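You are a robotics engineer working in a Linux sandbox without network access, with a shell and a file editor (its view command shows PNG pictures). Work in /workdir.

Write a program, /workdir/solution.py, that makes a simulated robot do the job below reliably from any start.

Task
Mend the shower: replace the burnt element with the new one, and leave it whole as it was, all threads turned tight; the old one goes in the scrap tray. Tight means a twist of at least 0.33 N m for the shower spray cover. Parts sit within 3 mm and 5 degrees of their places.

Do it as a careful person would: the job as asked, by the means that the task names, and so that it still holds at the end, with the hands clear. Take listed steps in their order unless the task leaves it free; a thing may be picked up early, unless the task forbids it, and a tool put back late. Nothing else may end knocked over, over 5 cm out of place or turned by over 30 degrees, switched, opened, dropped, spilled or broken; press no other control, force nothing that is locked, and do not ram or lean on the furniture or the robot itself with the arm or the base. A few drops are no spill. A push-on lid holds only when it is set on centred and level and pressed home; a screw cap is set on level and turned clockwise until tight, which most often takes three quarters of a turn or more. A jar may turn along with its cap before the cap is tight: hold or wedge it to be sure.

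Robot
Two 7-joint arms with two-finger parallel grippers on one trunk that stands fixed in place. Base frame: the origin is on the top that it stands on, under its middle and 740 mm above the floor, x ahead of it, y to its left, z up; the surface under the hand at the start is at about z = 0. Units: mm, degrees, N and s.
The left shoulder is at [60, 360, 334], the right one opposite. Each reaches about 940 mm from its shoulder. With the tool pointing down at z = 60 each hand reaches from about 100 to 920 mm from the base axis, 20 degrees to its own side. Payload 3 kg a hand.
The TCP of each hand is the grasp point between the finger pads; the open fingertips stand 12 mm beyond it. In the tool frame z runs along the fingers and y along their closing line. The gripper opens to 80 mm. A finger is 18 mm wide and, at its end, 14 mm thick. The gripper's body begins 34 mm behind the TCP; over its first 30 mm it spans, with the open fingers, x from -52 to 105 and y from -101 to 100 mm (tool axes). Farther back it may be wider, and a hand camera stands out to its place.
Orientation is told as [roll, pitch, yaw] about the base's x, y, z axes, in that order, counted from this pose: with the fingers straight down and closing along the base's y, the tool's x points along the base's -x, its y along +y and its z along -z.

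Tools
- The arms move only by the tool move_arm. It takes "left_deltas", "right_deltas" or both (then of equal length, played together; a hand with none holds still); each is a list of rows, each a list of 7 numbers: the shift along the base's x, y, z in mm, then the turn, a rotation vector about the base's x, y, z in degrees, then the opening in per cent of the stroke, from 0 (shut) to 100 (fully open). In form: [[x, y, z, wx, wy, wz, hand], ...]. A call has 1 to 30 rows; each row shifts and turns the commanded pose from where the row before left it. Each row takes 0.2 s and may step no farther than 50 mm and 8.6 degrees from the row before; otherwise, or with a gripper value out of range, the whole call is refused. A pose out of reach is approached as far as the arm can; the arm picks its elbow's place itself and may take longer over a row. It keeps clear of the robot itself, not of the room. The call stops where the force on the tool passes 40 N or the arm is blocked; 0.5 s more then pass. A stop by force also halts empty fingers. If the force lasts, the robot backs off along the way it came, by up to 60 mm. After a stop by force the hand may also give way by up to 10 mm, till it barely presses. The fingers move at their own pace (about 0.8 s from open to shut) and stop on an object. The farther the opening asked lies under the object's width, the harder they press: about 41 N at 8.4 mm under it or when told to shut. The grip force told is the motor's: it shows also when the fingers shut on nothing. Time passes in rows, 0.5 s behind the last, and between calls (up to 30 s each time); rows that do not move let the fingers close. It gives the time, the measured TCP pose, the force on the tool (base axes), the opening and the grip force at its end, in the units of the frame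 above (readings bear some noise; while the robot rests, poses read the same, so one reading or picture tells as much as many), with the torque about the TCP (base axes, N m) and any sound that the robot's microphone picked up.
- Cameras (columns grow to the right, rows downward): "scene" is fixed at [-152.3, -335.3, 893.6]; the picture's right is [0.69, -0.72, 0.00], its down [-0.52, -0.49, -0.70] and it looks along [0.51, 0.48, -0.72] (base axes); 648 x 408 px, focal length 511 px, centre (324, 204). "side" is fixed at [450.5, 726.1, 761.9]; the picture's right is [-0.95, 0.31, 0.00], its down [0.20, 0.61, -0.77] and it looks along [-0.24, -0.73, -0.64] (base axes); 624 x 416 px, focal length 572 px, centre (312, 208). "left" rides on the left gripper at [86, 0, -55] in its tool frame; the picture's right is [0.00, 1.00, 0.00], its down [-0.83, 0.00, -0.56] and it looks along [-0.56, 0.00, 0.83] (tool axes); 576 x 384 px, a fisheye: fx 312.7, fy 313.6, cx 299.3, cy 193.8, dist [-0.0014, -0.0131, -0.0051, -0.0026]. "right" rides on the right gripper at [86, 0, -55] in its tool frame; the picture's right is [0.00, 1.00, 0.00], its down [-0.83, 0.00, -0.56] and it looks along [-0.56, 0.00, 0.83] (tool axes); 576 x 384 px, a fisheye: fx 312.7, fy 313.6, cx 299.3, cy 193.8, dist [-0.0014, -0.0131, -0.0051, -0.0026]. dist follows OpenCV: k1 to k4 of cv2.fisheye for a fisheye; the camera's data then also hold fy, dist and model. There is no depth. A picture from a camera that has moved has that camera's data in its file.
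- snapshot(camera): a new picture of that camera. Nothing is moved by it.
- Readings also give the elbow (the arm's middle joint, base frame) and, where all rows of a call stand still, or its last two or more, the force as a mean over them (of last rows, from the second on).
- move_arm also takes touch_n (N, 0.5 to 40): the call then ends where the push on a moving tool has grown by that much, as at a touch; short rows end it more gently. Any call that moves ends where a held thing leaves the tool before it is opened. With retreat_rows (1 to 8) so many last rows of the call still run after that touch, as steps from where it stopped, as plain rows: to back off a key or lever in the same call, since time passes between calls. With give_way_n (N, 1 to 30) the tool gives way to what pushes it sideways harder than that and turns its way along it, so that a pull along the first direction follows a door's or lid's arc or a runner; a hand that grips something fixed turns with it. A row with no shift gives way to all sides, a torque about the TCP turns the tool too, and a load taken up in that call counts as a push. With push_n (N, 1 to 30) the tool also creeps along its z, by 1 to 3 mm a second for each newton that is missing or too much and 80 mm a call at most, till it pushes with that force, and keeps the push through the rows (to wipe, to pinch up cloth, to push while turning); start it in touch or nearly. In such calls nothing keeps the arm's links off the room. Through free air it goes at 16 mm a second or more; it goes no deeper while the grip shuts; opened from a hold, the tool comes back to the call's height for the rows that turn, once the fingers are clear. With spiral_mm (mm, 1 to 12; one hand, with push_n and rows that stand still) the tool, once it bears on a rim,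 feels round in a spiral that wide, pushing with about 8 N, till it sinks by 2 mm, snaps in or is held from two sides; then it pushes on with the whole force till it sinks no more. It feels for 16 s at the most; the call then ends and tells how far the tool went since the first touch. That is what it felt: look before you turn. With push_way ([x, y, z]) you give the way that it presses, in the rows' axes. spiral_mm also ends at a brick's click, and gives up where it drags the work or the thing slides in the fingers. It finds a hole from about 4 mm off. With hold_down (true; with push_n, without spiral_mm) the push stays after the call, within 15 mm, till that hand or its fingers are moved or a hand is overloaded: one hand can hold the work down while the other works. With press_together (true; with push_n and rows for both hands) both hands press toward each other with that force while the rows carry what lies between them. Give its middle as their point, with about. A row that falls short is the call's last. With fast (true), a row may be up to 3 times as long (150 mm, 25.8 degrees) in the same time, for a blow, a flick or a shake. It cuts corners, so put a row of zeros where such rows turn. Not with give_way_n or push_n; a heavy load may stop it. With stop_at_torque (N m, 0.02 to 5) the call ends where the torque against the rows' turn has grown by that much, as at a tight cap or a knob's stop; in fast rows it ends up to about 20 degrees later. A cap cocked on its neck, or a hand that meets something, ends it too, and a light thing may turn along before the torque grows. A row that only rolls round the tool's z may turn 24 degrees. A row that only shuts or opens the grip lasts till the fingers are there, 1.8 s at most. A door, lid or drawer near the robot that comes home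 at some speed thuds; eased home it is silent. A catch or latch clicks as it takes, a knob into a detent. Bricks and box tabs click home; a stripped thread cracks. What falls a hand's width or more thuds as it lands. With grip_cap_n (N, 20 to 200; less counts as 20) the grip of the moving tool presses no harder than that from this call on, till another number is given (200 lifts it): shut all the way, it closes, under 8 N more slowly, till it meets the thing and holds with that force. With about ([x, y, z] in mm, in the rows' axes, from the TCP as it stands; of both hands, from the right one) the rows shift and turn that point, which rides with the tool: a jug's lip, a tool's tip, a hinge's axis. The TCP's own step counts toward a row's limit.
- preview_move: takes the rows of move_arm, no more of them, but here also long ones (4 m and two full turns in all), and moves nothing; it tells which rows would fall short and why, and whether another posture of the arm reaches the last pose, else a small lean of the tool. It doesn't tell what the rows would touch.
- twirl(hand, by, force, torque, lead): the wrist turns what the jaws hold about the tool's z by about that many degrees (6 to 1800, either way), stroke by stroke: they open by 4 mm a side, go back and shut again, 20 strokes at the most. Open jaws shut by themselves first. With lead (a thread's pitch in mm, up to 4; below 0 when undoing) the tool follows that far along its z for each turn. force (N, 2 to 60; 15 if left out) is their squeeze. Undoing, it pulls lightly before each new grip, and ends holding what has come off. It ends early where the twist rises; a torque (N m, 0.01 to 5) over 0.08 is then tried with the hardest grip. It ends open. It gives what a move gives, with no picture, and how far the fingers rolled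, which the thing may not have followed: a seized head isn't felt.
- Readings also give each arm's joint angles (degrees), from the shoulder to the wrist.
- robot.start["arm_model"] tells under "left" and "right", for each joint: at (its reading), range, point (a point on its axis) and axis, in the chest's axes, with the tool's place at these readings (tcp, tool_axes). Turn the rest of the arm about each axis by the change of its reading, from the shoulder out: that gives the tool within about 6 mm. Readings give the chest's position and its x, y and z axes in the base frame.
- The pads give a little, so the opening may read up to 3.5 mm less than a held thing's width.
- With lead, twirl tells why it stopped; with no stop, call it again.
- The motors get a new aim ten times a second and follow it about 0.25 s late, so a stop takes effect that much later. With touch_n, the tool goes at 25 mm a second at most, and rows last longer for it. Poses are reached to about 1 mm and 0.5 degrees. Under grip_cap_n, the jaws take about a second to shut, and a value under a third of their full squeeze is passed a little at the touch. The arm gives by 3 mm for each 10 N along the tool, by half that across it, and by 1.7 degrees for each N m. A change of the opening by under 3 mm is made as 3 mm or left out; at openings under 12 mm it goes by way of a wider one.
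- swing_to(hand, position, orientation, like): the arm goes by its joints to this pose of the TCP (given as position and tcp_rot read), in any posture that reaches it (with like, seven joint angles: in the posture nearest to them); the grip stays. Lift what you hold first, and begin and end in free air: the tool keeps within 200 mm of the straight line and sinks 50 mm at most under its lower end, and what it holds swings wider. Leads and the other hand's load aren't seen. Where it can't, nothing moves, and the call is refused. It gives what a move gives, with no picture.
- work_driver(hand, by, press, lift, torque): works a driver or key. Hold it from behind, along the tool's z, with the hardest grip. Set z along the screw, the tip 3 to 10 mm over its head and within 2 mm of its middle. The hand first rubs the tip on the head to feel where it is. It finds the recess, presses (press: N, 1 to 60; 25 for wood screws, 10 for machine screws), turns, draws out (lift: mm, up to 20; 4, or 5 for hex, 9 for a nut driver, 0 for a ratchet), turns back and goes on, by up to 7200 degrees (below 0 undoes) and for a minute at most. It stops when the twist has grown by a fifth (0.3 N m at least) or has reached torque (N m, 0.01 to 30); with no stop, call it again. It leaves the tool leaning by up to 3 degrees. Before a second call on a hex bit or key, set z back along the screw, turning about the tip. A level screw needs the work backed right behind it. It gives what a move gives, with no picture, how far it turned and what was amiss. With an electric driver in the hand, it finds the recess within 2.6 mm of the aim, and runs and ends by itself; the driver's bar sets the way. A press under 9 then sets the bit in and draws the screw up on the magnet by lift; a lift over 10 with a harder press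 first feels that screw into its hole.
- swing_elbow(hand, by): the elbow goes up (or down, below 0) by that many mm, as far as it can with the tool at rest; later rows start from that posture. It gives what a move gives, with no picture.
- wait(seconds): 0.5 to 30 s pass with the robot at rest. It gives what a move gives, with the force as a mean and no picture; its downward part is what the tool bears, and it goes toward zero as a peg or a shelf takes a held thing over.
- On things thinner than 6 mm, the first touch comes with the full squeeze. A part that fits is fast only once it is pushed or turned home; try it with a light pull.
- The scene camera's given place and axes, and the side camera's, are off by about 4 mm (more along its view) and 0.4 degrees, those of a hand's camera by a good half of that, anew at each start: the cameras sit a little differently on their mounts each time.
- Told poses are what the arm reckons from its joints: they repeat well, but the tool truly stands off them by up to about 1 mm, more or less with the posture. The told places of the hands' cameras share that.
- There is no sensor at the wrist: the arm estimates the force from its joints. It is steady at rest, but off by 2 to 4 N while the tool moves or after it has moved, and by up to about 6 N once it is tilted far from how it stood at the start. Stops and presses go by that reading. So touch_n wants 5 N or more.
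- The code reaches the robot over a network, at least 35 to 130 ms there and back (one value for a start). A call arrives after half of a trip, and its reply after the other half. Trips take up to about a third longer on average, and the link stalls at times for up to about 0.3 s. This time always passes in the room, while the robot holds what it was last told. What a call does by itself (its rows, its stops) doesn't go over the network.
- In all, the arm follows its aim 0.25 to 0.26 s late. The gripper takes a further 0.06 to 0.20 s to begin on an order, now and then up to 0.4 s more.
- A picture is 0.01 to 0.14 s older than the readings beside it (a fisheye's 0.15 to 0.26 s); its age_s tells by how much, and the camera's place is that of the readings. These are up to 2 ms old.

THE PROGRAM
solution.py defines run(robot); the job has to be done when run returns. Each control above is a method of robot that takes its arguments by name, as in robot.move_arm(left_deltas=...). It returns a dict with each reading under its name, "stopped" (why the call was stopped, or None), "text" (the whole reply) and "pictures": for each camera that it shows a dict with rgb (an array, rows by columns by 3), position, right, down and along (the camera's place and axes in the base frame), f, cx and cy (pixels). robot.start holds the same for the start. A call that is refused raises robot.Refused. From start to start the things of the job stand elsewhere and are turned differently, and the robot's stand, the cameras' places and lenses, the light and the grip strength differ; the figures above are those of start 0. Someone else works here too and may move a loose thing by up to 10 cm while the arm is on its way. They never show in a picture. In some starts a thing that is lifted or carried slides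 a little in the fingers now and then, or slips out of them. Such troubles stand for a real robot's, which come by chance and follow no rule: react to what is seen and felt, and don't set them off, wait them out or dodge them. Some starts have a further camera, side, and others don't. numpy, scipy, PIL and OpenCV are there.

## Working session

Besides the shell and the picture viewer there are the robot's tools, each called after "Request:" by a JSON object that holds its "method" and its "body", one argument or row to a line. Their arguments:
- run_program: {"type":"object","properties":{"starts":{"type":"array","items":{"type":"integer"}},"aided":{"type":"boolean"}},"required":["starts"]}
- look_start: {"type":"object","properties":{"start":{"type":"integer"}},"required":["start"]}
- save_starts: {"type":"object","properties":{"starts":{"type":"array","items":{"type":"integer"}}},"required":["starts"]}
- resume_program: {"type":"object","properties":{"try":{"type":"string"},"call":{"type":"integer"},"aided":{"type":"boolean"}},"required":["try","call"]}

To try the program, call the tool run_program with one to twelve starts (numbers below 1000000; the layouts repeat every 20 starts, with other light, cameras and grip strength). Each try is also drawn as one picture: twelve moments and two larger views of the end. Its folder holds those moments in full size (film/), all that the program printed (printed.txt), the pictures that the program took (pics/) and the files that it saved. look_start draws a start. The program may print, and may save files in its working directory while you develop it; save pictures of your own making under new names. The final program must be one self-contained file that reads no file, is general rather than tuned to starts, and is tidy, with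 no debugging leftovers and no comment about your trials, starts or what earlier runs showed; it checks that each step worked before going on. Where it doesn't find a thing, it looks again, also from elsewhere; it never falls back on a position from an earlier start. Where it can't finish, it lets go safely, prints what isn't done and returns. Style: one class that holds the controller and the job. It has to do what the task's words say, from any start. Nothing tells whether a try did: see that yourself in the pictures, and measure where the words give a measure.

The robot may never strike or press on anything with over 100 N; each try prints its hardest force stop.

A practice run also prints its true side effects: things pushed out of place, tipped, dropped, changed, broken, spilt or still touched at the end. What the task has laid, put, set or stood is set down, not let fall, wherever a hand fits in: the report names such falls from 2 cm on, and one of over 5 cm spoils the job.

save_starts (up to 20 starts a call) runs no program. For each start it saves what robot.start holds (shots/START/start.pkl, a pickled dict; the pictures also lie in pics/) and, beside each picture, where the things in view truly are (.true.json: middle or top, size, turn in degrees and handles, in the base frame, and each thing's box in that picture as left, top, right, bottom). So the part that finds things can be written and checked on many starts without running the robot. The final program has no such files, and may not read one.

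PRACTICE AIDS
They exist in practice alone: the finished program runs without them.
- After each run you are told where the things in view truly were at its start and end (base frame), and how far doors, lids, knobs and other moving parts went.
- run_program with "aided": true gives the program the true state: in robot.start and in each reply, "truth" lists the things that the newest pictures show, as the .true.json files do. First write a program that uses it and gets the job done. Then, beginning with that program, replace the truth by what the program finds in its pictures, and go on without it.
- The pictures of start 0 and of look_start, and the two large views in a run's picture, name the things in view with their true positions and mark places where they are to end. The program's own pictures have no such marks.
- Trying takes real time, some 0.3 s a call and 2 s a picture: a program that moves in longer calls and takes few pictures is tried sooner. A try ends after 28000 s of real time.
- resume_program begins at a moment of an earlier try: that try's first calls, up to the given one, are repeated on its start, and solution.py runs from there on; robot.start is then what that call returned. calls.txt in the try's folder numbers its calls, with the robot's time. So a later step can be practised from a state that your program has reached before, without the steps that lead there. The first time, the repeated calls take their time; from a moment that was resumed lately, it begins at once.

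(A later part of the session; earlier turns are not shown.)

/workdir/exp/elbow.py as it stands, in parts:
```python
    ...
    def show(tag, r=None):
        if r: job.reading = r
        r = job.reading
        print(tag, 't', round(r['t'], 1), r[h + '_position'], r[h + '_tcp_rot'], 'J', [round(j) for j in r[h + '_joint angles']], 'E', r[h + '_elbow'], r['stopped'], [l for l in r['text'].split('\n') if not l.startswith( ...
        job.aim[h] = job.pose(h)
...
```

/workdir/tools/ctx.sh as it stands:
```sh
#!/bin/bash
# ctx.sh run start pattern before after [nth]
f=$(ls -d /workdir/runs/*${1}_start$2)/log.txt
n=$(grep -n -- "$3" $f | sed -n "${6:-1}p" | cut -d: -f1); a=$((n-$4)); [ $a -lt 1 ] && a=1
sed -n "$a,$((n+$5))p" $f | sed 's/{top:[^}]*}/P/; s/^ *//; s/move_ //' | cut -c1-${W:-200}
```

Request:
{"method": "run_program", "body": {
  "starts": [152,153,154,155,156,157,158,159,172,173,174,177]
}}

```text
start 152: the program ran to its end; ended at 893 s after 589 calls; force stops 0; side effects: none; picture: runs/044_start152/film.png
truly, at the start (base frame, mm): new element middle [56.0, -147.0, 12.0], turned -57.0 degrees; shower spray cover middle [175.0, 0.0, 121.0], turned -90.0 degrees; scrap top [160.0, 185.0, 4.0], turned -90.0 degrees; electric shower leaflet middle [514.0, -91.0, 133.0], turned -98.0 degrees
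truly, at the end (base frame, mm): shower strainer middle [176.0, 0.0, 138.0], turned -89.0 degrees; new element middle [175.0, 0.0, 110.0], turned -92.0 degrees; shower spray cover middle [175.0, 0.0, 121.0], turned -85.0 degrees; burnt element middle [174.0, 188.0, 16.0], turned 118.0 degrees; scrap top [160.0, 185.0, 4.0], turned -90.0 degrees
The shower is mended.
t 892.7 calls 589

start 153: the program ran to its end; ended at 838 s after 556 calls; force stops 0; side effects: none; picture: runs/044_start153/film.png
truly, at the start (base frame, mm): new element middle [348.0, -38.0, 12.0], turned 109.0 degrees; shower spray cover middle [275.0, 100.0, 121.0], turned -90.0 degrees; scrap top [260.0, 285.0, 4.0], turned -90.0 degrees; electric shower leaflet middle [541.0, 50.0, 133.0], turned -108.0 degrees
truly, at the end (base frame, mm): new element middle [275.0, 100.0, 110.0], turned -90.0 degrees; shower spray cover middle [275.0, 100.0, 121.0], turned -56.0 degrees; burnt element middle [249.0, 319.0, 15.0], turned -54.0 degrees; scrap top [260.0, 285.0, 4.0], turned -90.0 degrees
The shower is mended.
t 838.4 calls 556

start 154: the program ran to its end; ended at 367 s after 269 calls; force stops 0; side effects: none; picture: runs/044_start154/film.png
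truly, at the start (base frame, mm): new element middle [128.0, -46.0, 12.0], turned 136.0 degrees; shower spray cover middle [225.0, -50.0, 121.0], turned -90.0 degrees; scrap top [210.0, 135.0, 4.0], turned -90.0 degrees; electric shower leaflet middle [507.0, 57.0, 133.0], turned -108.0 degrees
truly, at the end (base frame, mm): red shower seal middle [370.0, 67.0, 4.0], turned -14.0 degrees; shower strainer middle [360.0, -240.0, 6.0], turned -85.0 degrees; new element middle [128.0, -46.0, 12.0], turned 136.0 degrees; blue heating chamber middle [401.0, 106.0, 27.0], turned -10.0 degrees; shower spray cover middle [501.0, 480.0, 34.0], turned -92.0 degrees; burnt element middle [225.0, -50.0, 110.0], turned -90.0 degrees; scrap top [210.0, 135.0, 4.0], turned -90.0 degrees
Setback: the chamber slipped out of the left hand
Setback: the seal is not on the chamber
Setback: the seal is not on the chamber
Setback: the seal is not on the chamber
Setback: the seal is not on the chamber
Setback: the seal is not on the chamber
Setback: the seal is not on the chamber
Setback: the seal is not on the chamber
Setback: the seal is not on the chamber
Not done: take off the chamber with its seal; lay the burnt element in the scrap tray; plug in the new element; put back the chamber with its seal; put back the strainer; screw on the cover.
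t 366.8 calls 269

start 155: the program ran to its end; ended at 954 s after 624 calls; force stops 1, the hardest at 40 N; side effects: none; picture: runs/044_start155/film.png
truly, at the start (base frame, mm): new element middle [169.0, -82.0, 12.0], turned 48.0 degrees; shower spray cover middle [275.0, -50.0, 121.0], turned -90.0 degrees; scrap top [260.0, 135.0, 4.0], turned -90.0 degrees; electric shower leaflet middle [512.0, -117.0, 133.0], turned -97.0 degrees; scrap tray middle [260.0, 135.0, 15.0], turned -90.0 degrees
truly, at the end (base frame, mm): new element middle [275.0, -50.0, 110.0], turned -91.0 degrees; shower spray cover middle [275.0, -50.0, 121.0], turned -44.0 degrees; burnt element middle [266.0, 137.0, 16.0], turned 109.0 degrees; scrap top [260.0, 135.0, 4.0], turned -90.0 degrees
Setback: the new element is no longer where it was seen
The shower is mended.
t 954.3 calls 624

start 156: the program ran to its end; ended at 800 s after 580 calls; force stops 0; side effects: none; picture: runs/044_start156/film.png
truly, at the start (base frame, mm): new element middle [306.0, -141.0, 12.0], turned 10.0 degrees; shower spray cover middle [275.0, 0.0, 121.0], turned -90.0 degrees; scrap top [260.0, 185.0, 4.0], turned -90.0 degrees; electric shower leaflet middle [541.0, 107.0, 133.0], turned -97.0 degrees
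truly, at the end (base frame, mm): red shower seal middle [274.0, 0.0, 113.0], turned -91.0 degrees; shower strainer middle [274.0, 1.0, 138.0], turned -91.0 degrees; new element middle [275.0, 0.0, 110.0], turned 91.0 degrees; blue heating chamber middle [275.0, 0.0, 113.0], turned -91.0 degrees; shower spray cover middle [275.0, 0.0, 121.0], turned -39.0 degrees; burnt element middle [261.0, 193.0, 16.0], turned 114.0 degrees; scrap top [260.0, 185.0, 4.0], turned -90.0 degrees
Setback: the new element is no longer where it was seen
Setback: the cover slipped out of the right hand
The shower is mended.
t 800.5 calls 580

start 157: the program ran to its end; ended at 1013 s after 652 calls; force stops 0; side effects: none; picture: runs/044_start157/film.png
truly, at the start (base frame, mm): new element middle [350.0, -152.0, 21.0], turned 48.0 degrees; shower spray cover middle [275.0, -200.0, 121.0], turned -90.0 degrees; scrap top [260.0, -15.0, 4.0], turned -90.0 degrees; electric shower leaflet middle [598.0, -330.0, 133.0], turned -109.0 degrees
truly, at the end (base frame, mm): new element middle [275.0, -200.0, 110.0], turned 88.0 degrees; shower spray cover middle [275.0, -200.0, 121.0], turned 167.0 degrees; burnt element middle [266.0, -19.0, 16.0], turned 105.0 degrees; scrap top [260.0, -15.0, 4.0], turned -90.0 degrees; electric shower leaflet middle [598.0, -330.0, 133.0], turned -109.0 degrees
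Setback: the new element is no longer where it was seen
The shower is mended.
t 1013.1 calls 652

start 158: the program ran to its end; ended at 854 s after 780 calls; force stops 0; side effects: none; picture: runs/044_start158/film.png
truly, at the start (base frame, mm): new element middle [261.0, -58.0, 11.0], turned -78.0 degrees; shower spray cover middle [275.0, 50.0, 121.0], turned -90.0 degrees; scrap top [260.0, 235.0, 4.0], turned -90.0 degrees; electric shower leaflet middle [549.0, 165.0, 133.0], turned -74.0 degrees; scrap tray middle [260.0, 235.0, 15.0], turned -90.0 degrees
truly, at the end (base frame, mm): shower strainer middle [274.0, 49.0, 138.0], turned -89.0 degrees; new element middle [275.0, 50.0, 110.0], turned 89.0 degrees; shower spray cover middle [275.0, 50.0, 121.0], turned -38.0 degrees; burnt element middle [272.0, 258.0, 16.0], turned 121.0 degrees; scrap top [260.0, 235.0, 4.0], turned -90.0 degrees
Setback: the new element was not found
The shower is mended.
t 853.7 calls 780

start 159: the program ran to its end; ended at 664 s after 491 calls; force stops 0; side effects: none; picture: runs/044_start159/film.png
truly, at the start (base frame, mm): new element middle [164.0, -174.0, 12.0], turned 169.0 degrees; shower spray cover middle [275.0, 0.0, 121.0], turned -90.0 degrees; scrap top [260.0, 185.0, 4.0], turned -90.0 degrees; electric shower leaflet middle [520.0, 29.0, 133.0], turned -85.0 degrees; scrap tray middle [260.0, 185.0, 15.0], turned -90.0 degrees
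truly, at the end (base frame, mm): shower strainer middle [275.0, 0.0, 138.0], turned -91.0 degrees; new element middle [275.0, 0.0, 110.0], turned -90.0 degrees; blue heating chamber middle [275.0, 0.0, 113.0], turned -90.0 degrees; shower spray cover middle [275.0, 0.0, 121.0], turned -37.0 degrees; burnt element middle [264.0, 186.0, 16.0], turned 113.0 degrees; scrap top [260.0, 185.0, 4.0], turned -90.0 degrees
The shower is mended.
t 663.8 calls 491

start 172: the program ran to its end; ended at 812 s after 582 calls; force stops 0; side effects: none; picture: runs/044_start172/film.png
truly, at the start (base frame, mm): new element middle [56.0, -147.0, 12.0], turned -57.0 degrees; shower spray cover middle [175.0, 0.0, 121.0], turned -90.0 degrees; scrap top [160.0, 185.0, 4.0], turned -90.0 degrees; electric shower leaflet middle [514.0, -91.0, 133.0], turned -98.0 degrees
truly, at the end (base frame, mm): shower strainer middle [175.0, 1.0, 138.0], turned -91.0 degrees; new element middle [175.0, 0.0, 110.0], turned -91.0 degrees; shower spray cover middle [175.0, 0.0, 121.0], turned -55.0 degrees; burnt element middle [166.0, 184.0, 16.0], turned 113.0 degrees; scrap top [160.0, 185.0, 4.0], turned -90.0 degrees
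The shower is mended.
t 812.2 calls 582

start 173: the program ran to its end; ended at 812 s after 555 calls; force stops 2, the hardest at 44 N; side effects: none; picture: runs/044_start173/film.png
truly, at the start (base frame, mm): new element middle [348.0, -38.0, 12.0], turned 109.0 degrees; shower spray cover middle [275.0, 100.0, 121.0], turned -90.0 degrees; scrap top [260.0, 285.0, 4.0], turned -90.0 degrees; electric shower leaflet middle [541.0, 50.0, 133.0], turned -108.0 degrees
truly, at the end (base frame, mm): new element middle [275.0, 100.0, 110.0], turned -90.0 degrees; shower spray cover middle [275.0, 100.0, 121.0], turned -59.0 degrees; burnt element middle [258.0, 308.0, 16.0], turned 116.0 degrees; scrap top [261.0, 285.0, 4.0], turned -90.0 degrees
Setback: the right hand was stopped on its way
The shower is mended.
t 812.0 calls 555

start 174: the program ran to its end; ended at 494 s after 586 calls; force stops 1, the hardest at 54 N; side effects: none; picture: runs/044_start174/film.png
truly, at the start (base frame, mm): new element middle [128.0, -46.0, 12.0], turned 136.0 degrees; shower spray cover middle [225.0, -50.0, 121.0], turned -90.0 degrees; scrap top [210.0, 135.0, 4.0], turned -90.0 degrees; electric shower leaflet middle [507.0, 57.0, 133.0], turned -108.0 degrees
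truly, at the end (base frame, mm): red shower seal middle [440.0, 339.0, 28.0], turned -25.0 degrees; shower strainer middle [381.0, 540.0, 6.0], turned 7.0 degrees; new element middle [312.0, -94.0, 21.0], turned -28.0 degrees; blue heating chamber middle [440.0, 339.0, 28.0], turned -25.0 degrees; shower spray cover middle [501.0, 480.0, 34.0], turned -92.0 degrees; burnt element middle [216.0, 132.0, 16.0], turned 106.0 degrees; scrap top [210.0, 135.0, 4.0], turned -90.0 degrees; electric shower leaflet middle [507.0, 57.0, 133.0], turned -108.0 degrees; scrap tray middle [210.0, 135.0, 15.0], turned -90.0 degrees
Setback: the right hand was stopped on its way
Setback: the right hand can't get where it is needed
Setback: the right hand can't get where it is needed
Setback: the right hand can't get where it is needed
Setback: the right hand can't get where it is needed
Setback: the right hand can't get where it is needed
Setback: the right hand can't get where it is needed
Setback: the right hand can't get where it is needed
Setback: the right hand can't get where it is needed
Setback: the right hand can't get where it is needed
Setback: the right hand can't get where it is needed
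Setback: the right hand can't get where it is needed
Not done: plug in the new element; put back the chamber with its seal; put back the strainer; screw on the cover; take the hands clear.
t 493.9 calls 586

start 177: the program ran to its end; ended at 1079 s after 700 calls; force stops 0; side effects: none; picture: runs/044_start177/film.png
truly, at the start (base frame, mm): new element middle [350.0, -152.0, 21.0], turned 48.0 degrees; shower spray cover middle [275.0, -200.0, 121.0], turned -90.0 degrees; scrap top [260.0, -15.0, 4.0], turned -90.0 degrees; electric shower leaflet middle [598.0, -330.0, 133.0], turned -109.0 degrees; scrap tray middle [260.0, -15.0, 15.0], turned -90.0 degrees
truly, at the end (base frame, mm): shower spray cover middle [275.0, -200.0, 121.0], turned 168.0 degrees; burnt element middle [271.0, -19.0, 16.0], turned 105.0 degrees; scrap top [260.0, -15.0, 4.0], turned -90.0 degrees; electric shower leaflet middle [598.0, -330.0, 133.0], turned -109.0 degrees
Setback: the new element is no longer where it was seen
Setback: the strainer slipped out of the left hand
Setback: the strainer slipped out of the left hand
The shower is mended.
t 1079.3 calls 700
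```

```bash
cd /workdir; W=250 tools/ctx.sh 044 174 "stopped on its way" 26 22 1
```

```text
approach(right, [123.0 -45.6 19.7])
#215 r n8 touch_n=9 t336 [123.0,-44.7,19.3] [-13.5,2.8,135.6] F[-1.3,-1.0,0.3] w32.0 g0.1 J[-53,-28,136,168,-24,-19,-25] {'stopped': "stopped in row 8 (right hand): the force on the tool changed by as much as was asked; the commanded pose now lies on
#216 r n1 touch_n=9 t337 [123.1,-45.8,19.0] [-13.5,2.8,135.6] F[-1.2,-0.6,0.4] w32.0 g0.0 J[-53,-28,136,169,-24,-19,-25] {'head pan,tilt': [7.5,70.1]}
approach -> True
grip(right, 20, 30, 3.50)
#217 r n3 grip_cap_n=30 t339 [123.2,-45.8,19.0] [-13.5,2.8,135.6] F[-1.09,-0.65,0.59] w17.6 g28.7 J[-53,-28,136,169,-24,-19,-25] {'head pan,tilt': [7.5,70.1]}
grip -> True
#218 r n4  t340 [117.4,-49.5,46.5] [-13.5,2.8,135.6] F[-0.2,-1.4,-1.1] w17.6 g28.8 J[-43,-20,126,172,-22,-13,-28] {'head pan,tilt': [7.5,70.1]}
pick_element -> True
pick_anyhow -> right
put_down(right)
lay_down(right, <24>)
set_down(right, <3024>, 37.60)
#219 swing r n0 by=400 t344 [117.5,-49.4,46.4] [-13.5,2.8,135.6] F[-0.4,-1.6,-1.0] w17.6 g28.6 J[-43,-20,126,172,-22,-13,-28] {'right hand out of reach,approached as far as the arm can': 'row 1','head pan,tilt': [7.5,70.1]}
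arc(right, ([480.2 -319.0 45.1], R(80;0,-0)), 50) -> <19>
arc(right, ([480.2 -319.0 45.1], R(80;0,-0)), 100) -> <21>
arc(right, ([480.2 -319.0 45.1], R(80;0,-0)), 150) -> <24>
arc(right, ([480.2 -319.0 45.1], R(80;0,-0)), 0) -> <17>
#221 swing r n0 by=400 t345 [117.5,-49.4,46.4] [-13.5,2.8,135.6] F[-0.2,-1.5,-1.0] w17.6 g28.2 J[-43,-20,126,172,-22,-13,-28] {'right hand out of reach,approached as far as the arm can': 'row 1','head pan,tilt': [7.5,70.1]}
arc(right, ([480.2 -319.0 45.1], R(80;0,-0)), 50) -> <19>
arc(right, ([480.2 -319.0 45.1], R(80;0,-0)), 100) -> <21>
arc(right, ([480.2 -319.0 45.1], R(80;0,-0)), 150) -> <24>
arc(right, ([480.2 -319.0 45.1], R(80;0,-0)), 0) -> <17>
#222 r n2  t348 [118.2,-49.1,130.9] [-13.5,2.8,135.5] F[-1.4,-1.2,-2.0] w17.6 g28.2 J[-16,-35,87,153,-121,-30,65] {'head pan,tilt': [7.5,70.1]}
#223 swing r n0 by=400 t349 [118.1,-48.9,130.5] [-13.6,2.7,135.6] F[-0.5,-1.8,-0.5] w17.6 g28.3 J[-19,-22,95,148,-146,-23,92] {'right hand out of reach,approached as far as the arm can': 'row 1','head pan,tilt': [7.5,70.1]}
#224 r n14  t352 [307.7,-94.8,181.5] [-7.9,-1.9,111.3] F[-0.3,-0.9,0.3] w17.6 g28.3 J[-73,-11,116,135,-164,-33,99] {'right hand out of reach,approached as far as the arm can': 'row 8 (row 8: joint 5,6 at its end (1 is at the shoulder); short by 45.0 
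!! RuntimeError: the right hand was stopped on its way
!! RuntimeError: the right hand was stopped on its way
!! RuntimeError: the right hand was stopped on its way
!! RuntimeError: the right hand was stopped on its way
!! RuntimeError: the right hand was stopped on its way
withdraw()
#225 l n2  t353 [429.8,589.8,394.7] [0.1,0.5,-10.1] F[3.01,-0.96,0.76] w47.8 g0.0 J[-6,-24,-23,132,-10,71,-34] {'head pan,tilt': [7.5,70.1]}
#226 l n2  t354 [429.7,589.8,394.7] [0.1,0.5,-10.1] F[3.01,-0.99,0.76] w64.7 g0.2 J[-6,-24,-23,132,-10,71,-34] {'head pan,tilt': [7.5,70.1]}
put_down(right)
lay_down(right, <24>)
set_down(right, <3024>, 37.60)
arc(right, ([480.2 -319.0 45.1], R(80;0,-0)), 50) -> <13>
arc(right, ([480.2 -319.0 45.1], R(80;0,-0)), 100) -> <16>
arc(right, ([480.2 -319.0 45.1], R(80;0,-0)), 150) -> <19>
arc(right, ([480.2 -319.0 45.1], R(80;0,-0)), 0) -> <11>
#227 preview 'right hand would fall short: row 2, 3, 4, 5, 6, 7, 8, 9, 10, 11, 12 (row 2: joint 5, 6 at its end (1 is at the shoulder); short by 39.0 mm and 3.0 degrees; another posture of the arm reaches the last '
arc(right, ([479.5 -319.1 45.1], R(120;0,-0)), 50) -> <13>
arc(right, ([479.5 -319.1 45.1], R(120;0,-0)), 100) -> <16>
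arc(right, ([479.5 -319.1 45.1], R(120;0,-0)), 150) -> <19>
arc(right, ([479.5 -319.1 45.1], R(120;0,-0)), 0) -> <11>
#228 preview 'right hand would fall short: row 2, 3, 4, 5, 6, 7, 8, 9, 10, 11, 12 (row 2: joint 5, 6 at its end (1 is at the shoulder); short by 19.0 mm and 2.0 degrees; another posture of the arm reaches the last '
arc(right, ([480.8 -319.3 45.1], R(40;0,-0)), 50) -> <13>
arc(right, ([480.8 -319.3 45.1], R(40;0,-0)), 100) -> <16>
```

View /workdir/runs/044_start174/film.png

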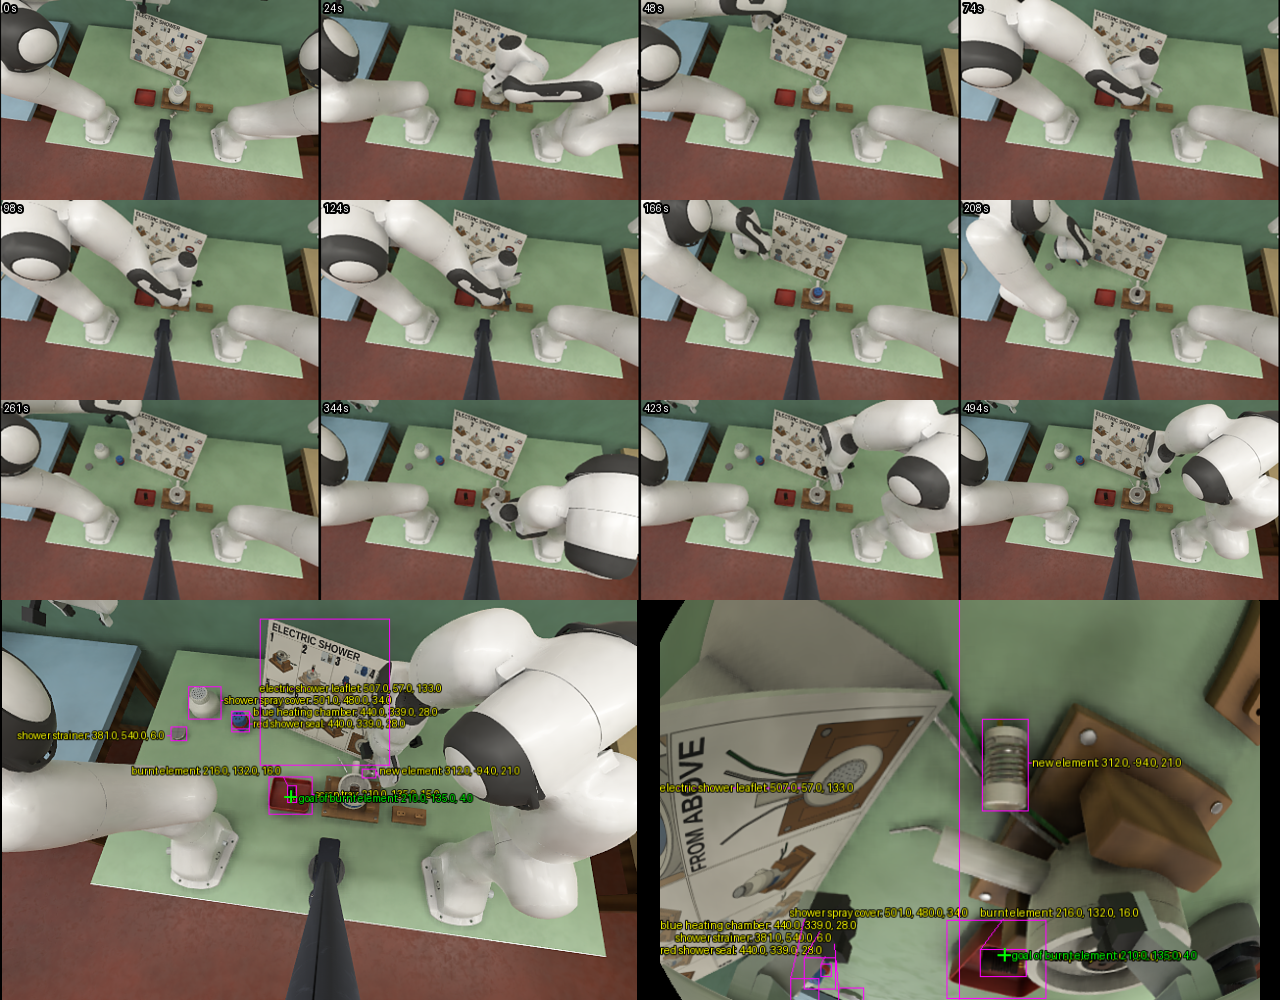

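```bash
cd /workdir; W=240 tools/ctx.sh 044 174 "passed its limit" 6 3 1; echo; W=240 tools/ctx.sh 044 173 "stopped on its way" 14 6 1; echo; grep -n "passed its limit" runs/044_start173/log.txt runs/044_start155/log.txt | cut -c1-200; python3 - <<'EOF'
import re,glob,numpy as np
for f in sorted(glob.glob('runs/0[34]*/log.txt')):
    J=[(m.group(1),np.array(m.group(2).split(','),float)) for m in re.finditer(r'#(\d+) .*J\[([-\d,]+)\]',open(f).read())]
    if not J: continue
    A=np.array([j for _,j in J])
    if abs(A[:,4]).max()>75 or A[:,3].max()>171: print(f[5:17],'maxJ5',abs(A[:,4]).max(),'minJ6',A[:,5].min(),'maxJ4',A[:,3].max(),'n J4>171',(A[:,3]>171).sum(), 'first', [n for n,j in J if abs(j[4])>75][:2])
EOF
```

```text
#581 r n3  t487 [307.2,-94.3,51.9] [-7.8,-2.6,111.7] F[-0.28,-0.5,5.13] w17.6 g27.9 J[-110,-24,146,142,-125,-16,55] {'head pan,tilt': [7.5,70.1]}
#582 r n3  t488 [307.0,-94.3,51.7] [-7.8,-2.7,111.6] F[-1.23,1.81,8.35] w17.6 g28.2 J[-110,-24,146,142,-125,-16,55] {'head pan,tilt': [7.5,70.1]}
press -> (7.03, False)
#583 r n1  t489 [307.1,-94.3,52.3] [-7.7,-2.0,111.6] F[-0.3,0.1,5.3] w17.6 g28.5 J[-107,-25,144,142,-125,-17,56] {'head pan,tilt': [7.5,70.1]}
touch_down -> 51.70
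#584 r n2  t491 [306.9,-94.0,52.0] [-7.6,-2.3,111.6] F[-0.4,0.36,4.15] w22.6 g0.6 J[-108,-24,144,142,-125,-17,56] {'head pan,tilt': [7.5,70.1]}
#585 r n2  t492 [322.9,-90.1,55.7] [-8.1,-2.4,110.1] F[9.67,3.88,5.23] w68.9 g0.0 J[-106,-26,141,139,-125,-19,57] {'stopped': 'stopped in row 1 (right hand): the force on the tool passed its limit at 54 N (the readings are from after the st
#586 r n6  t494 [313.4,-96.2,125.4] [-8.3,-2.6,110.1] F[-1.2,-1.3,-0.5] w79.8 g0.0 J[-83,-20,120,139,-140,-27,75] {'head pan,tilt': [7.5,70.1]}
attempt -> True

touch_down -> 155.40
#449 r n1  t646 [275.4,100.4,172.0] [0.4,-0.1,109.6] F[2.2,0.6,-0.8] w0.0 g25.9 J[42,8,23,135,-5,37,-41] 
sits -> True
attempt -> True
attempt(<bound method _wrap.<locals>.g of <<run_path>.ShowerRepair object at 0x7f9d9bdb17f0>>, 9)
screw_on_cover()
put_back(cover)
sits(cover, False) -> False
pick_part(cover)
locate_part(cover)
views_of(right, [500.5 -479.6 67.0], 150, slant=20)
arc(right, ([489.5 -448.8 150.0], R(110;-2,-1)), 0) -> <21>
arc(right, ([489.5 -448.8 150.0], R(110;-2,-1)), 0) -> <21>
#451 r n14  t650 [513.7,-248.0,272.2] [-3.8,0.9,109.5] F[1.9,1.2,1.8] w79.5 g0.0 J[16,-11,-2,142,-1,46,-95] {'stopped': 'stopped in row 14 (right hand): the force on the tool passed its limit at 44 N (the readings are from after the stop); 
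!! RuntimeError: the right hand was stopped on its way
!! RuntimeError: the right hand was stopped on its way
!! RuntimeError: the right hand was stopped on its way
!! RuntimeError: the right hand was stopped on its way
!! RuntimeError: the right hand was stopped on its way
withdraw()
#452 l n2  t651 [430.2,589.4,393.9] [0.1,-0.1,-10.2] F[1.37,0.13,-0.73] w79.9 g0.1 J[-13,-23,-16,132,-7,70,-36] 

runs/044_start173/log.txt:1044:              #451 move_ r n14  t650 [513.7,-248.0,272.2] [-3.8,0.9,109.5] F[1.9,1.2,1.8] w79.5 g0.0 J[16,-11,-2,142,-1,46,-95] {'stopped': 'stopped in row 14 (right han
runs/044_start173/log.txt:1106:              #477 move_ r n3 grip_cap_n=40 t678 [500.4,-480.1,58.5] [0.0,0.2,-114.9] F[2.27,2.44,3.74] w56.8 g34.1 J[13,20,-24,144,26,19,81] {'stopped': 'stopped in row
runs/044_start155/log.txt:1262:              #541 move_ l n3 grip_cap_n=40 t813 [479.3,481.7,59.4] [0.0,-0.3,-166.4] F[-0.33,-1.41,1.77] w57.4 g42.7 J[-36,17,17,148,-17,17,-170] {'stopped': 'stopped i
033_start62/ maxJ5 122.0 minJ6 0.0 maxJ4 166.0 n J4>171 0 first ['230', '231']
033_start67/ maxJ5 124.0 minJ6 3.0 maxJ4 174.0 n J4>171 1 first ['196', '197']
033_start72/ maxJ5 127.0 minJ6 -6.0 maxJ4 172.0 n J4>171 2 first ['262', '263']
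033_start73/ maxJ5 120.0 minJ6 4.0 maxJ4 167.0 n J4>171 0 first ['247', '248']
033_start74/ maxJ5 131.0 minJ6 1.0 maxJ4 172.0 n J4>171 1 first ['189', '190']
033_start77/ maxJ5 125.0 minJ6 10.0 maxJ4 169.0 n J4>171 0 first ['299', '300']
035_start80/ maxJ5 128.0 minJ6 10.0 maxJ4 161.0 n J4>171 0 first ['257', '258']
035_start81/ maxJ5 122.0 minJ6 13.0 maxJ4 154.0 n J4>171 0 first ['265', '266']
035_start82/ maxJ5 123.0 minJ6 9.0 maxJ4 166.0 n J4>171 0 first ['252', '253']
035_start83/ maxJ5 119.0 minJ6 10.0 maxJ4 166.0 n J4>171 0 first ['271', '272']
035_start84/ maxJ5 132.0 minJ6 -2.0 maxJ4 168.0 n J4>171 0 first ['262', '263']
035_start85/ maxJ5 122.0 minJ6 -5.0 maxJ4 165.0 n J4>171 0 first ['281', '282']
035_start87/ maxJ5 123.0 minJ6 4.0 maxJ4 173.0 n J4>171 1 first ['221', '222']
035_start88/ maxJ5 122.0 minJ6 7.0 maxJ4 155.0 n J4>171 0 first ['223', '224']
035_start89/ maxJ5 123.0 minJ6 8.0 maxJ4 163.0 n J4>171 0 first ['255', '256']
035_start91/ maxJ5 122.0 minJ6 10.0 maxJ4 155.0 n J4>171 0 first ['223', '224']
035_start92/ maxJ5 127.0 minJ6 8.0 maxJ4 164.0 n J4>171 0 first ['287', '288']
035_start94/ maxJ5 131.0 minJ6 7.0 maxJ4 172.0 n J4>171 1 first ['239', '240']
038_start103 maxJ5 119.0 minJ6 9.0 maxJ4 166.0 n J4>171 0 first ['264', '265']
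038_start106 maxJ5 124.0 minJ6 12.0 maxJ4 166.0 n J4>171 0 first ['214', '215']
038_start110 maxJ5 133.0 minJ6 8.0 maxJ4 166.0 n J4>171 0 first ['262', '263']
038_start113 maxJ5 119.0 minJ6 7.0 maxJ4 169.0 n J4>171 0 first ['442', '443']
038_start115 maxJ5 128.0 minJ6 -8.0 maxJ4 173.0 n J4>171 5 first ['205', '255']
038_start116 maxJ5 127.0 minJ6 14.0 maxJ4 161.0 n J4>171 0 first ['265', '266']
038_start117 maxJ5 124.0 minJ6 11.0 maxJ4 169.0 n J4>171 0 first ['611', '612']
038_start118 maxJ5 123.0 minJ6 11.0 maxJ4 159.0 n J4>171 0 first ['261', '262']
038_start119 maxJ5 128.0 minJ6 7.0 maxJ4 161.0 n J4>171 0 first ['216', '217']
038_start125 maxJ5 122.0 minJ6 -5.0 maxJ4 165.0 n J4>171 0 first ['389', '390']
038_start127 maxJ5 80.0 minJ6 -12.0 maxJ4 175.0 n J4>171 24 first ['254', '261']
041_start127 maxJ5 60.0 minJ6 -12.0 maxJ4 174.0 n J4>171 4 first []
042_start127 maxJ5 122.0 minJ6 -21.0 maxJ4 174.0 n J4>171 11 first ['76', '114']
043_start140 maxJ5 127.0 minJ6 8.0 maxJ4 163.0 n J4>171 0 first ['323', '324']
043_start141 maxJ5 124.0 minJ6 9.0 maxJ4 154.0 n J4>171 0 first ['234', '235']
043_start142 maxJ5 122.0 minJ6 11.0 maxJ4 163.0 n J4>171 0 first ['276', '277']
043_start143 maxJ5 126.0 minJ6 10.0 maxJ4 166.0 n J4>171 0 first ['283', '284']
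043_start144 maxJ5 132.0 minJ6 -1.0 maxJ4 169.0 n J4>171 0 first ['266', '267']
043_start145 maxJ5 123.0 minJ6 -8.0 maxJ4 166.0 n J4>171 0 first ['282', '283']
043_start146 maxJ5 124.0 minJ6 12.0 maxJ4 165.0 n J4>171 0 first ['229', '230']
043_start147 maxJ5 122.0 minJ6 -24.0 maxJ4 174.0 n J4>171 5 first ['239', '240']
043_start148 maxJ5 122.0 minJ6 8.0 maxJ4 155.0 n J4>171 0 first ['230', '231']
043_start149 maxJ5 122.0 minJ6 8.0 maxJ4 156.0 n J4>171 0 first ['220', '221']
043_start150 maxJ5 132.0 minJ6 2.0 maxJ4 167.0 n J4>171 0 first ['270', '271']
043_start151 maxJ5 122.0 minJ6 10.0 maxJ4 154.0 n J4>171 0 first ['229', '230']
044_start152 maxJ5 127.0 minJ6 6.0 maxJ4 169.0 n J4>171 0 first ['321', '322']
044_start153 maxJ5 119.0 minJ6 9.0 maxJ4 167.0 n J4>171 0 first ['279', '280']
044_start155 maxJ5 128.0 minJ6 -4.0 maxJ4 173.0 n J4>171 1 first ['219', '348']
044_start156 maxJ5 127.0 minJ6 14.0 maxJ4 161.0 n J4>171 0 first ['279', '280']
044_start157 maxJ5 121.0 minJ6 11.0 maxJ4 170.0 n J4>171 0 first ['382', '383']
044_start158 maxJ5 122.0 minJ6 12.0 maxJ4 159.0 n J4>171 0 first ['448', '449']
044_start159 maxJ5 127.0 minJ6 8.0 maxJ4 160.0 n J4>171 0 first ['219', '220']
044_start172 maxJ5 127.0 minJ6 9.0 maxJ4 167.0 n J4>171 0 first ['271', '308']
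044_start173 maxJ5 119.0 minJ6 8.0 maxJ4 166.0 n J4>171 0 first ['274', '275']
044_start174 maxJ5 164.0 minJ6 -33.0 maxJ4 172.0 n J4>171 6 first ['222', '223']
044_start177 maxJ5 122.0 minJ6 11.0 maxJ4 169.0 n J4>171 0 first ['345', '346']
```

```bash
cd /workdir; W=240 tools/ctx.sh 044 154 "chamber slipped" 22 2 1; sed -n 1,75p src/a_geometry.py
```

```text
approach -> True
#142 l n1  t203 [225.3,-49.8,132.2] [0.0,0.4,-113.1] F[0.1,-0.2,1.2] w69.7 g0.0 J[50,4,18,148,-4,28,-42] 
#143 l n1  t204 [224.5,-50.7,132.2] [0.0,0.4,-113.1] F[0.2,-0.1,0.7] w69.7 g0.0 J[50,4,18,148,-4,28,-42] 
#144 l n1  t205 [224.5,-50.6,132.1] [0.0,0.4,-113.1] F[0.2,-0.1,0.6] w69.7 g0.1 J[50,4,18,148,-4,28,-42] 
lift_off(chamber)
hold_from_above(chamber)
grip(left, 43.50, 20)
#145 l n3 grip_cap_n=20 t207 [225.4,-50.3,132.1] [0.0,0.3,-113.1] F[-0.23,-0.08,-0.22] w43.5 g19.4 J[50,4,18,148,-4,28,-42] 
grip -> True
#146 l n11  t210 [224.4,-50.2,195.5] [0.0,0.3,-113.1] F[-1.4,1.4,-1.8] w43.5 g19.2 J[50,-5,18,147,2,38,-47] {'heard': 'pop'}
park(chamber)
set_down(left, <53>, 80)
arc(left, ([420.0 540.0 72.0], R(-18;0,-0)), 50) -> <23>
arc(left, ([420.0 540.0 72.0], R(-18;0,-0)), 100) -> <25>
arc(left, ([420.0 540.0 72.0], R(-18;0,-0)), 150) -> <27>
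arc(left, ([420.0 540.0 72.0], R(-18;0,-0)), 0) -> <23>
arc(left, ([420.0 540.0 72.0], R(-18;0,-0)), 50) -> <23>
arc(left, ([420.0 540.0 72.0], R(-18;0,-0)), 100) -> <25>
arc(left, ([420.0 540.0 72.0], R(-18;0,-0)), 150) -> <27>
arc(left, ([420.0 540.0 72.0], R(-18;0,-0)), 0) -> <23>
#148 l n1  t211 [224.7,-49.9,205.8] [0.0,0.3,-113.1] F[0.5,2.2,-1.2] w43.5 g19.3 J[50,-7,18,147,3,40,-47] 
#149 l n14  t213 [337.5,25.9,185.6] [-0.2,0.2,-95.5] F[-0.6,0.9,-1.8] w18.9 g0.1 J[40,-5,10,149,2,36,-46] {'stopped': 'stopped in row 5 (left hand): the held thing left the tool; the commanded pose is now the measured one','heard': 'thud','
!! RuntimeError: the chamber slipped out of the left hand
!! RuntimeError: the chamber slipped out of the left hand
!! RuntimeError: the chamber slipped out of the left hand
"""Mends the electric shower with two arms.

One hand, the fitter, takes off the cover, the strainer and the chamber with its seal, lays the
burnt element in the scrap tray and builds the shower up again. The other hand, the helper, picks
up the new element, passes it over head first and shows the fitter where its pins are.
Lengths are in mm, angles in degrees, forces in N.
"""
import functools
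import itertools

import cv2
import numpy as np
from scipy import ndimage
from scipy.optimize import least_squares, minimize
from scipy.spatial.transform import Rotation

UP = np.array([0.0, 0.0, 1.0])
DOWN = np.diag([-1.0, 1.0, -1.0])
SIDE = {"left": 1, "right": -1}
OTHER = {"left": "right", "right": "left"}
CAMERA = np.array([86.0, 0.0, -55.0])
CAMERA_SLANT = 34
FINGERTIP = 12
STRIDE = 35
ROLL_MIDDLE, ROLL_SPAN = -45, 142
WORK_AREA = (300, 0), (340, 680)

# The parts. top: height in the whole shower; below: height of the shower once the part is off;
# depth: how far under its top it is gripped; grip and push: forces to hold it and to snap it home;
# thread: how far it is screwed down; look: the material that shows it; rings: its outline as (height, radius).
ELEMENT = dict(top=133, below=97, height=47, depth=8, width=22)
PARTS = {
    "cover": dict(top=154, below=143, height=67, depth=8, width=57, grip=40, thread=6.3, look="pale",
                  rings=((0, 50.5), (22, 50), (38, 42), (67, 28))),
    "strainer": dict(top=143, below=140, height=11, depth=-3.5, width=49, grip=20, look="pale",
                     rings=((10, 23.5), (11, 23.5))),
    "chamber": dict(top=140, below=133, height=55, depth=8, width=43.5, grip=20, push=36, look="blue",
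                    rings=((31, 22), (55, 22))),
    "burnt element": dict(ELEMENT, grip=25, look="dark"),
    "new element": dict(ELEMENT, grip=40, push=34, look="pale"),
}
ELEMENTS = "burnt element", "new element"
RIM_TOP, SOCKET_TOP, BOARD_TOP, TRAY_FLOOR, LOOSE_TOP = 97, 92, 14, 4, 80
HOLE_RINGS = np.array([6.5, 13.5, 20.5])
ELEMENT_RADIUS, ELEMENT_BODY, PIN_LENGTH, PIN_SPACING = 11.5, 41, 6, 12
ELEMENT_ENDS = (-15.25, 10.5), (17.75, 5.5)  # middle and length of its ceramic head and base
PINS_OUT = (ELEMENT_BODY + PIN_LENGTH) / 2
SHALLOWEST = FINGERTIP + 3.5
PITCH, TIGHT = 2, 0.55


# Geometry

def turn(vector):
    """The matrix of a rotation vector."""
    return Rotation.from_rotvec(np.asarray(vector, float), degrees=True).as_matrix()


def heading(angle):
    return np.array([np.cos(np.radians(angle)), np.sin(np.radians(angle)), 0.0])


def bearing(vector):
    return np.degrees(np.arctan2(vector[1], vector[0]))


def wrap(angle, period=360):
    return (angle + period / 2) % period - period / 2


def unit(vector):
    return vector / max(np.linalg.norm(vector), 1e-9)


def at(point, height):
```

View /workdir/runs/044_start154/film.png

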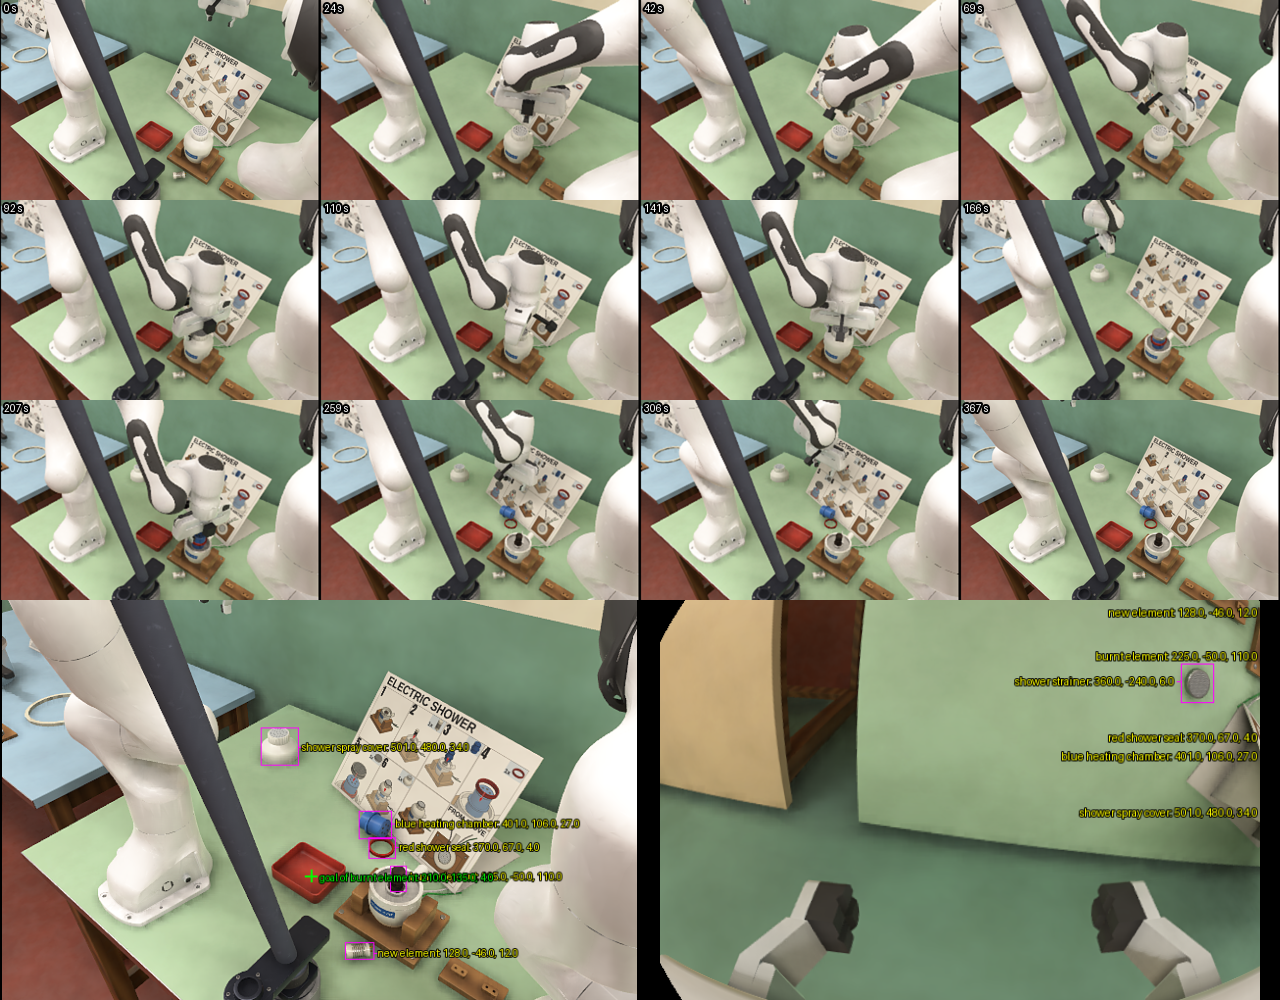

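```bash
cd /workdir; ls runs/044_start154/pics | grep png | tr '\n' ' '; grep -n "outline\|wears_seal" runs/044_start154/log.txt | tail -22 | cut -c1-120; python3 - <<'EOF'
from PIL import Image
import glob
fs=sorted(glob.glob('/workdir/runs/044_start154/pics/*_left.png'))[-9:]
fs=[fs[i] for i in (0,1,2,3)]
print(fs)
ims=[Image.open(f) for f in fs]
w,h=ims[0].size
o=Image.new('RGB',(2*w,2*h))
for i,im in enumerate(ims): o.paste(im,((i%2)*w,(i//2)*h))
o.save('/workdir/v/show.png')
EOF
```

```text
000_left.png 000_right.png 000_scene.png 000_side.png 005_left.png 007_right.png 020_right.png 026_right.png 034_right.png 047_left.png 053_left.png 058_left.png 139_left.png 166_left.png 192_left.png 196_left.png 200_left.png 214_left.png 229_left.png 243_left.png 258_left.png 272_left.png 286_left.png 299_left.png 244:          outline ([500.6 480.2], 0.66)
303:          outline ([360.2 -240.1], 0.90)
361:          outline ([325.5 13.9], 0.00)
378:          outline ([399.0 113.1], 0.32)
403:          outline ([399.6 113.5], 0.33)
428:          outline ([399.3 113.2], 0.33)
453:          outline ([399.3 113.1], 0.33)
479:          outline ([399.6 113.1], 0.33)
504:          outline ([399.4 113.1], 0.33)
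529:          outline ([399.2 113.1], 0.33)
554:          outline ([399.5 113.3], 0.33)
['/workdir/runs/044_start154/pics/196_left.png', '/workdir/runs/044_start154/pics/200_left.png', '/workdir/runs/044_start154/pics/214_left.png', '/workdir/runs/044_start154/pics/229_left.png']
```

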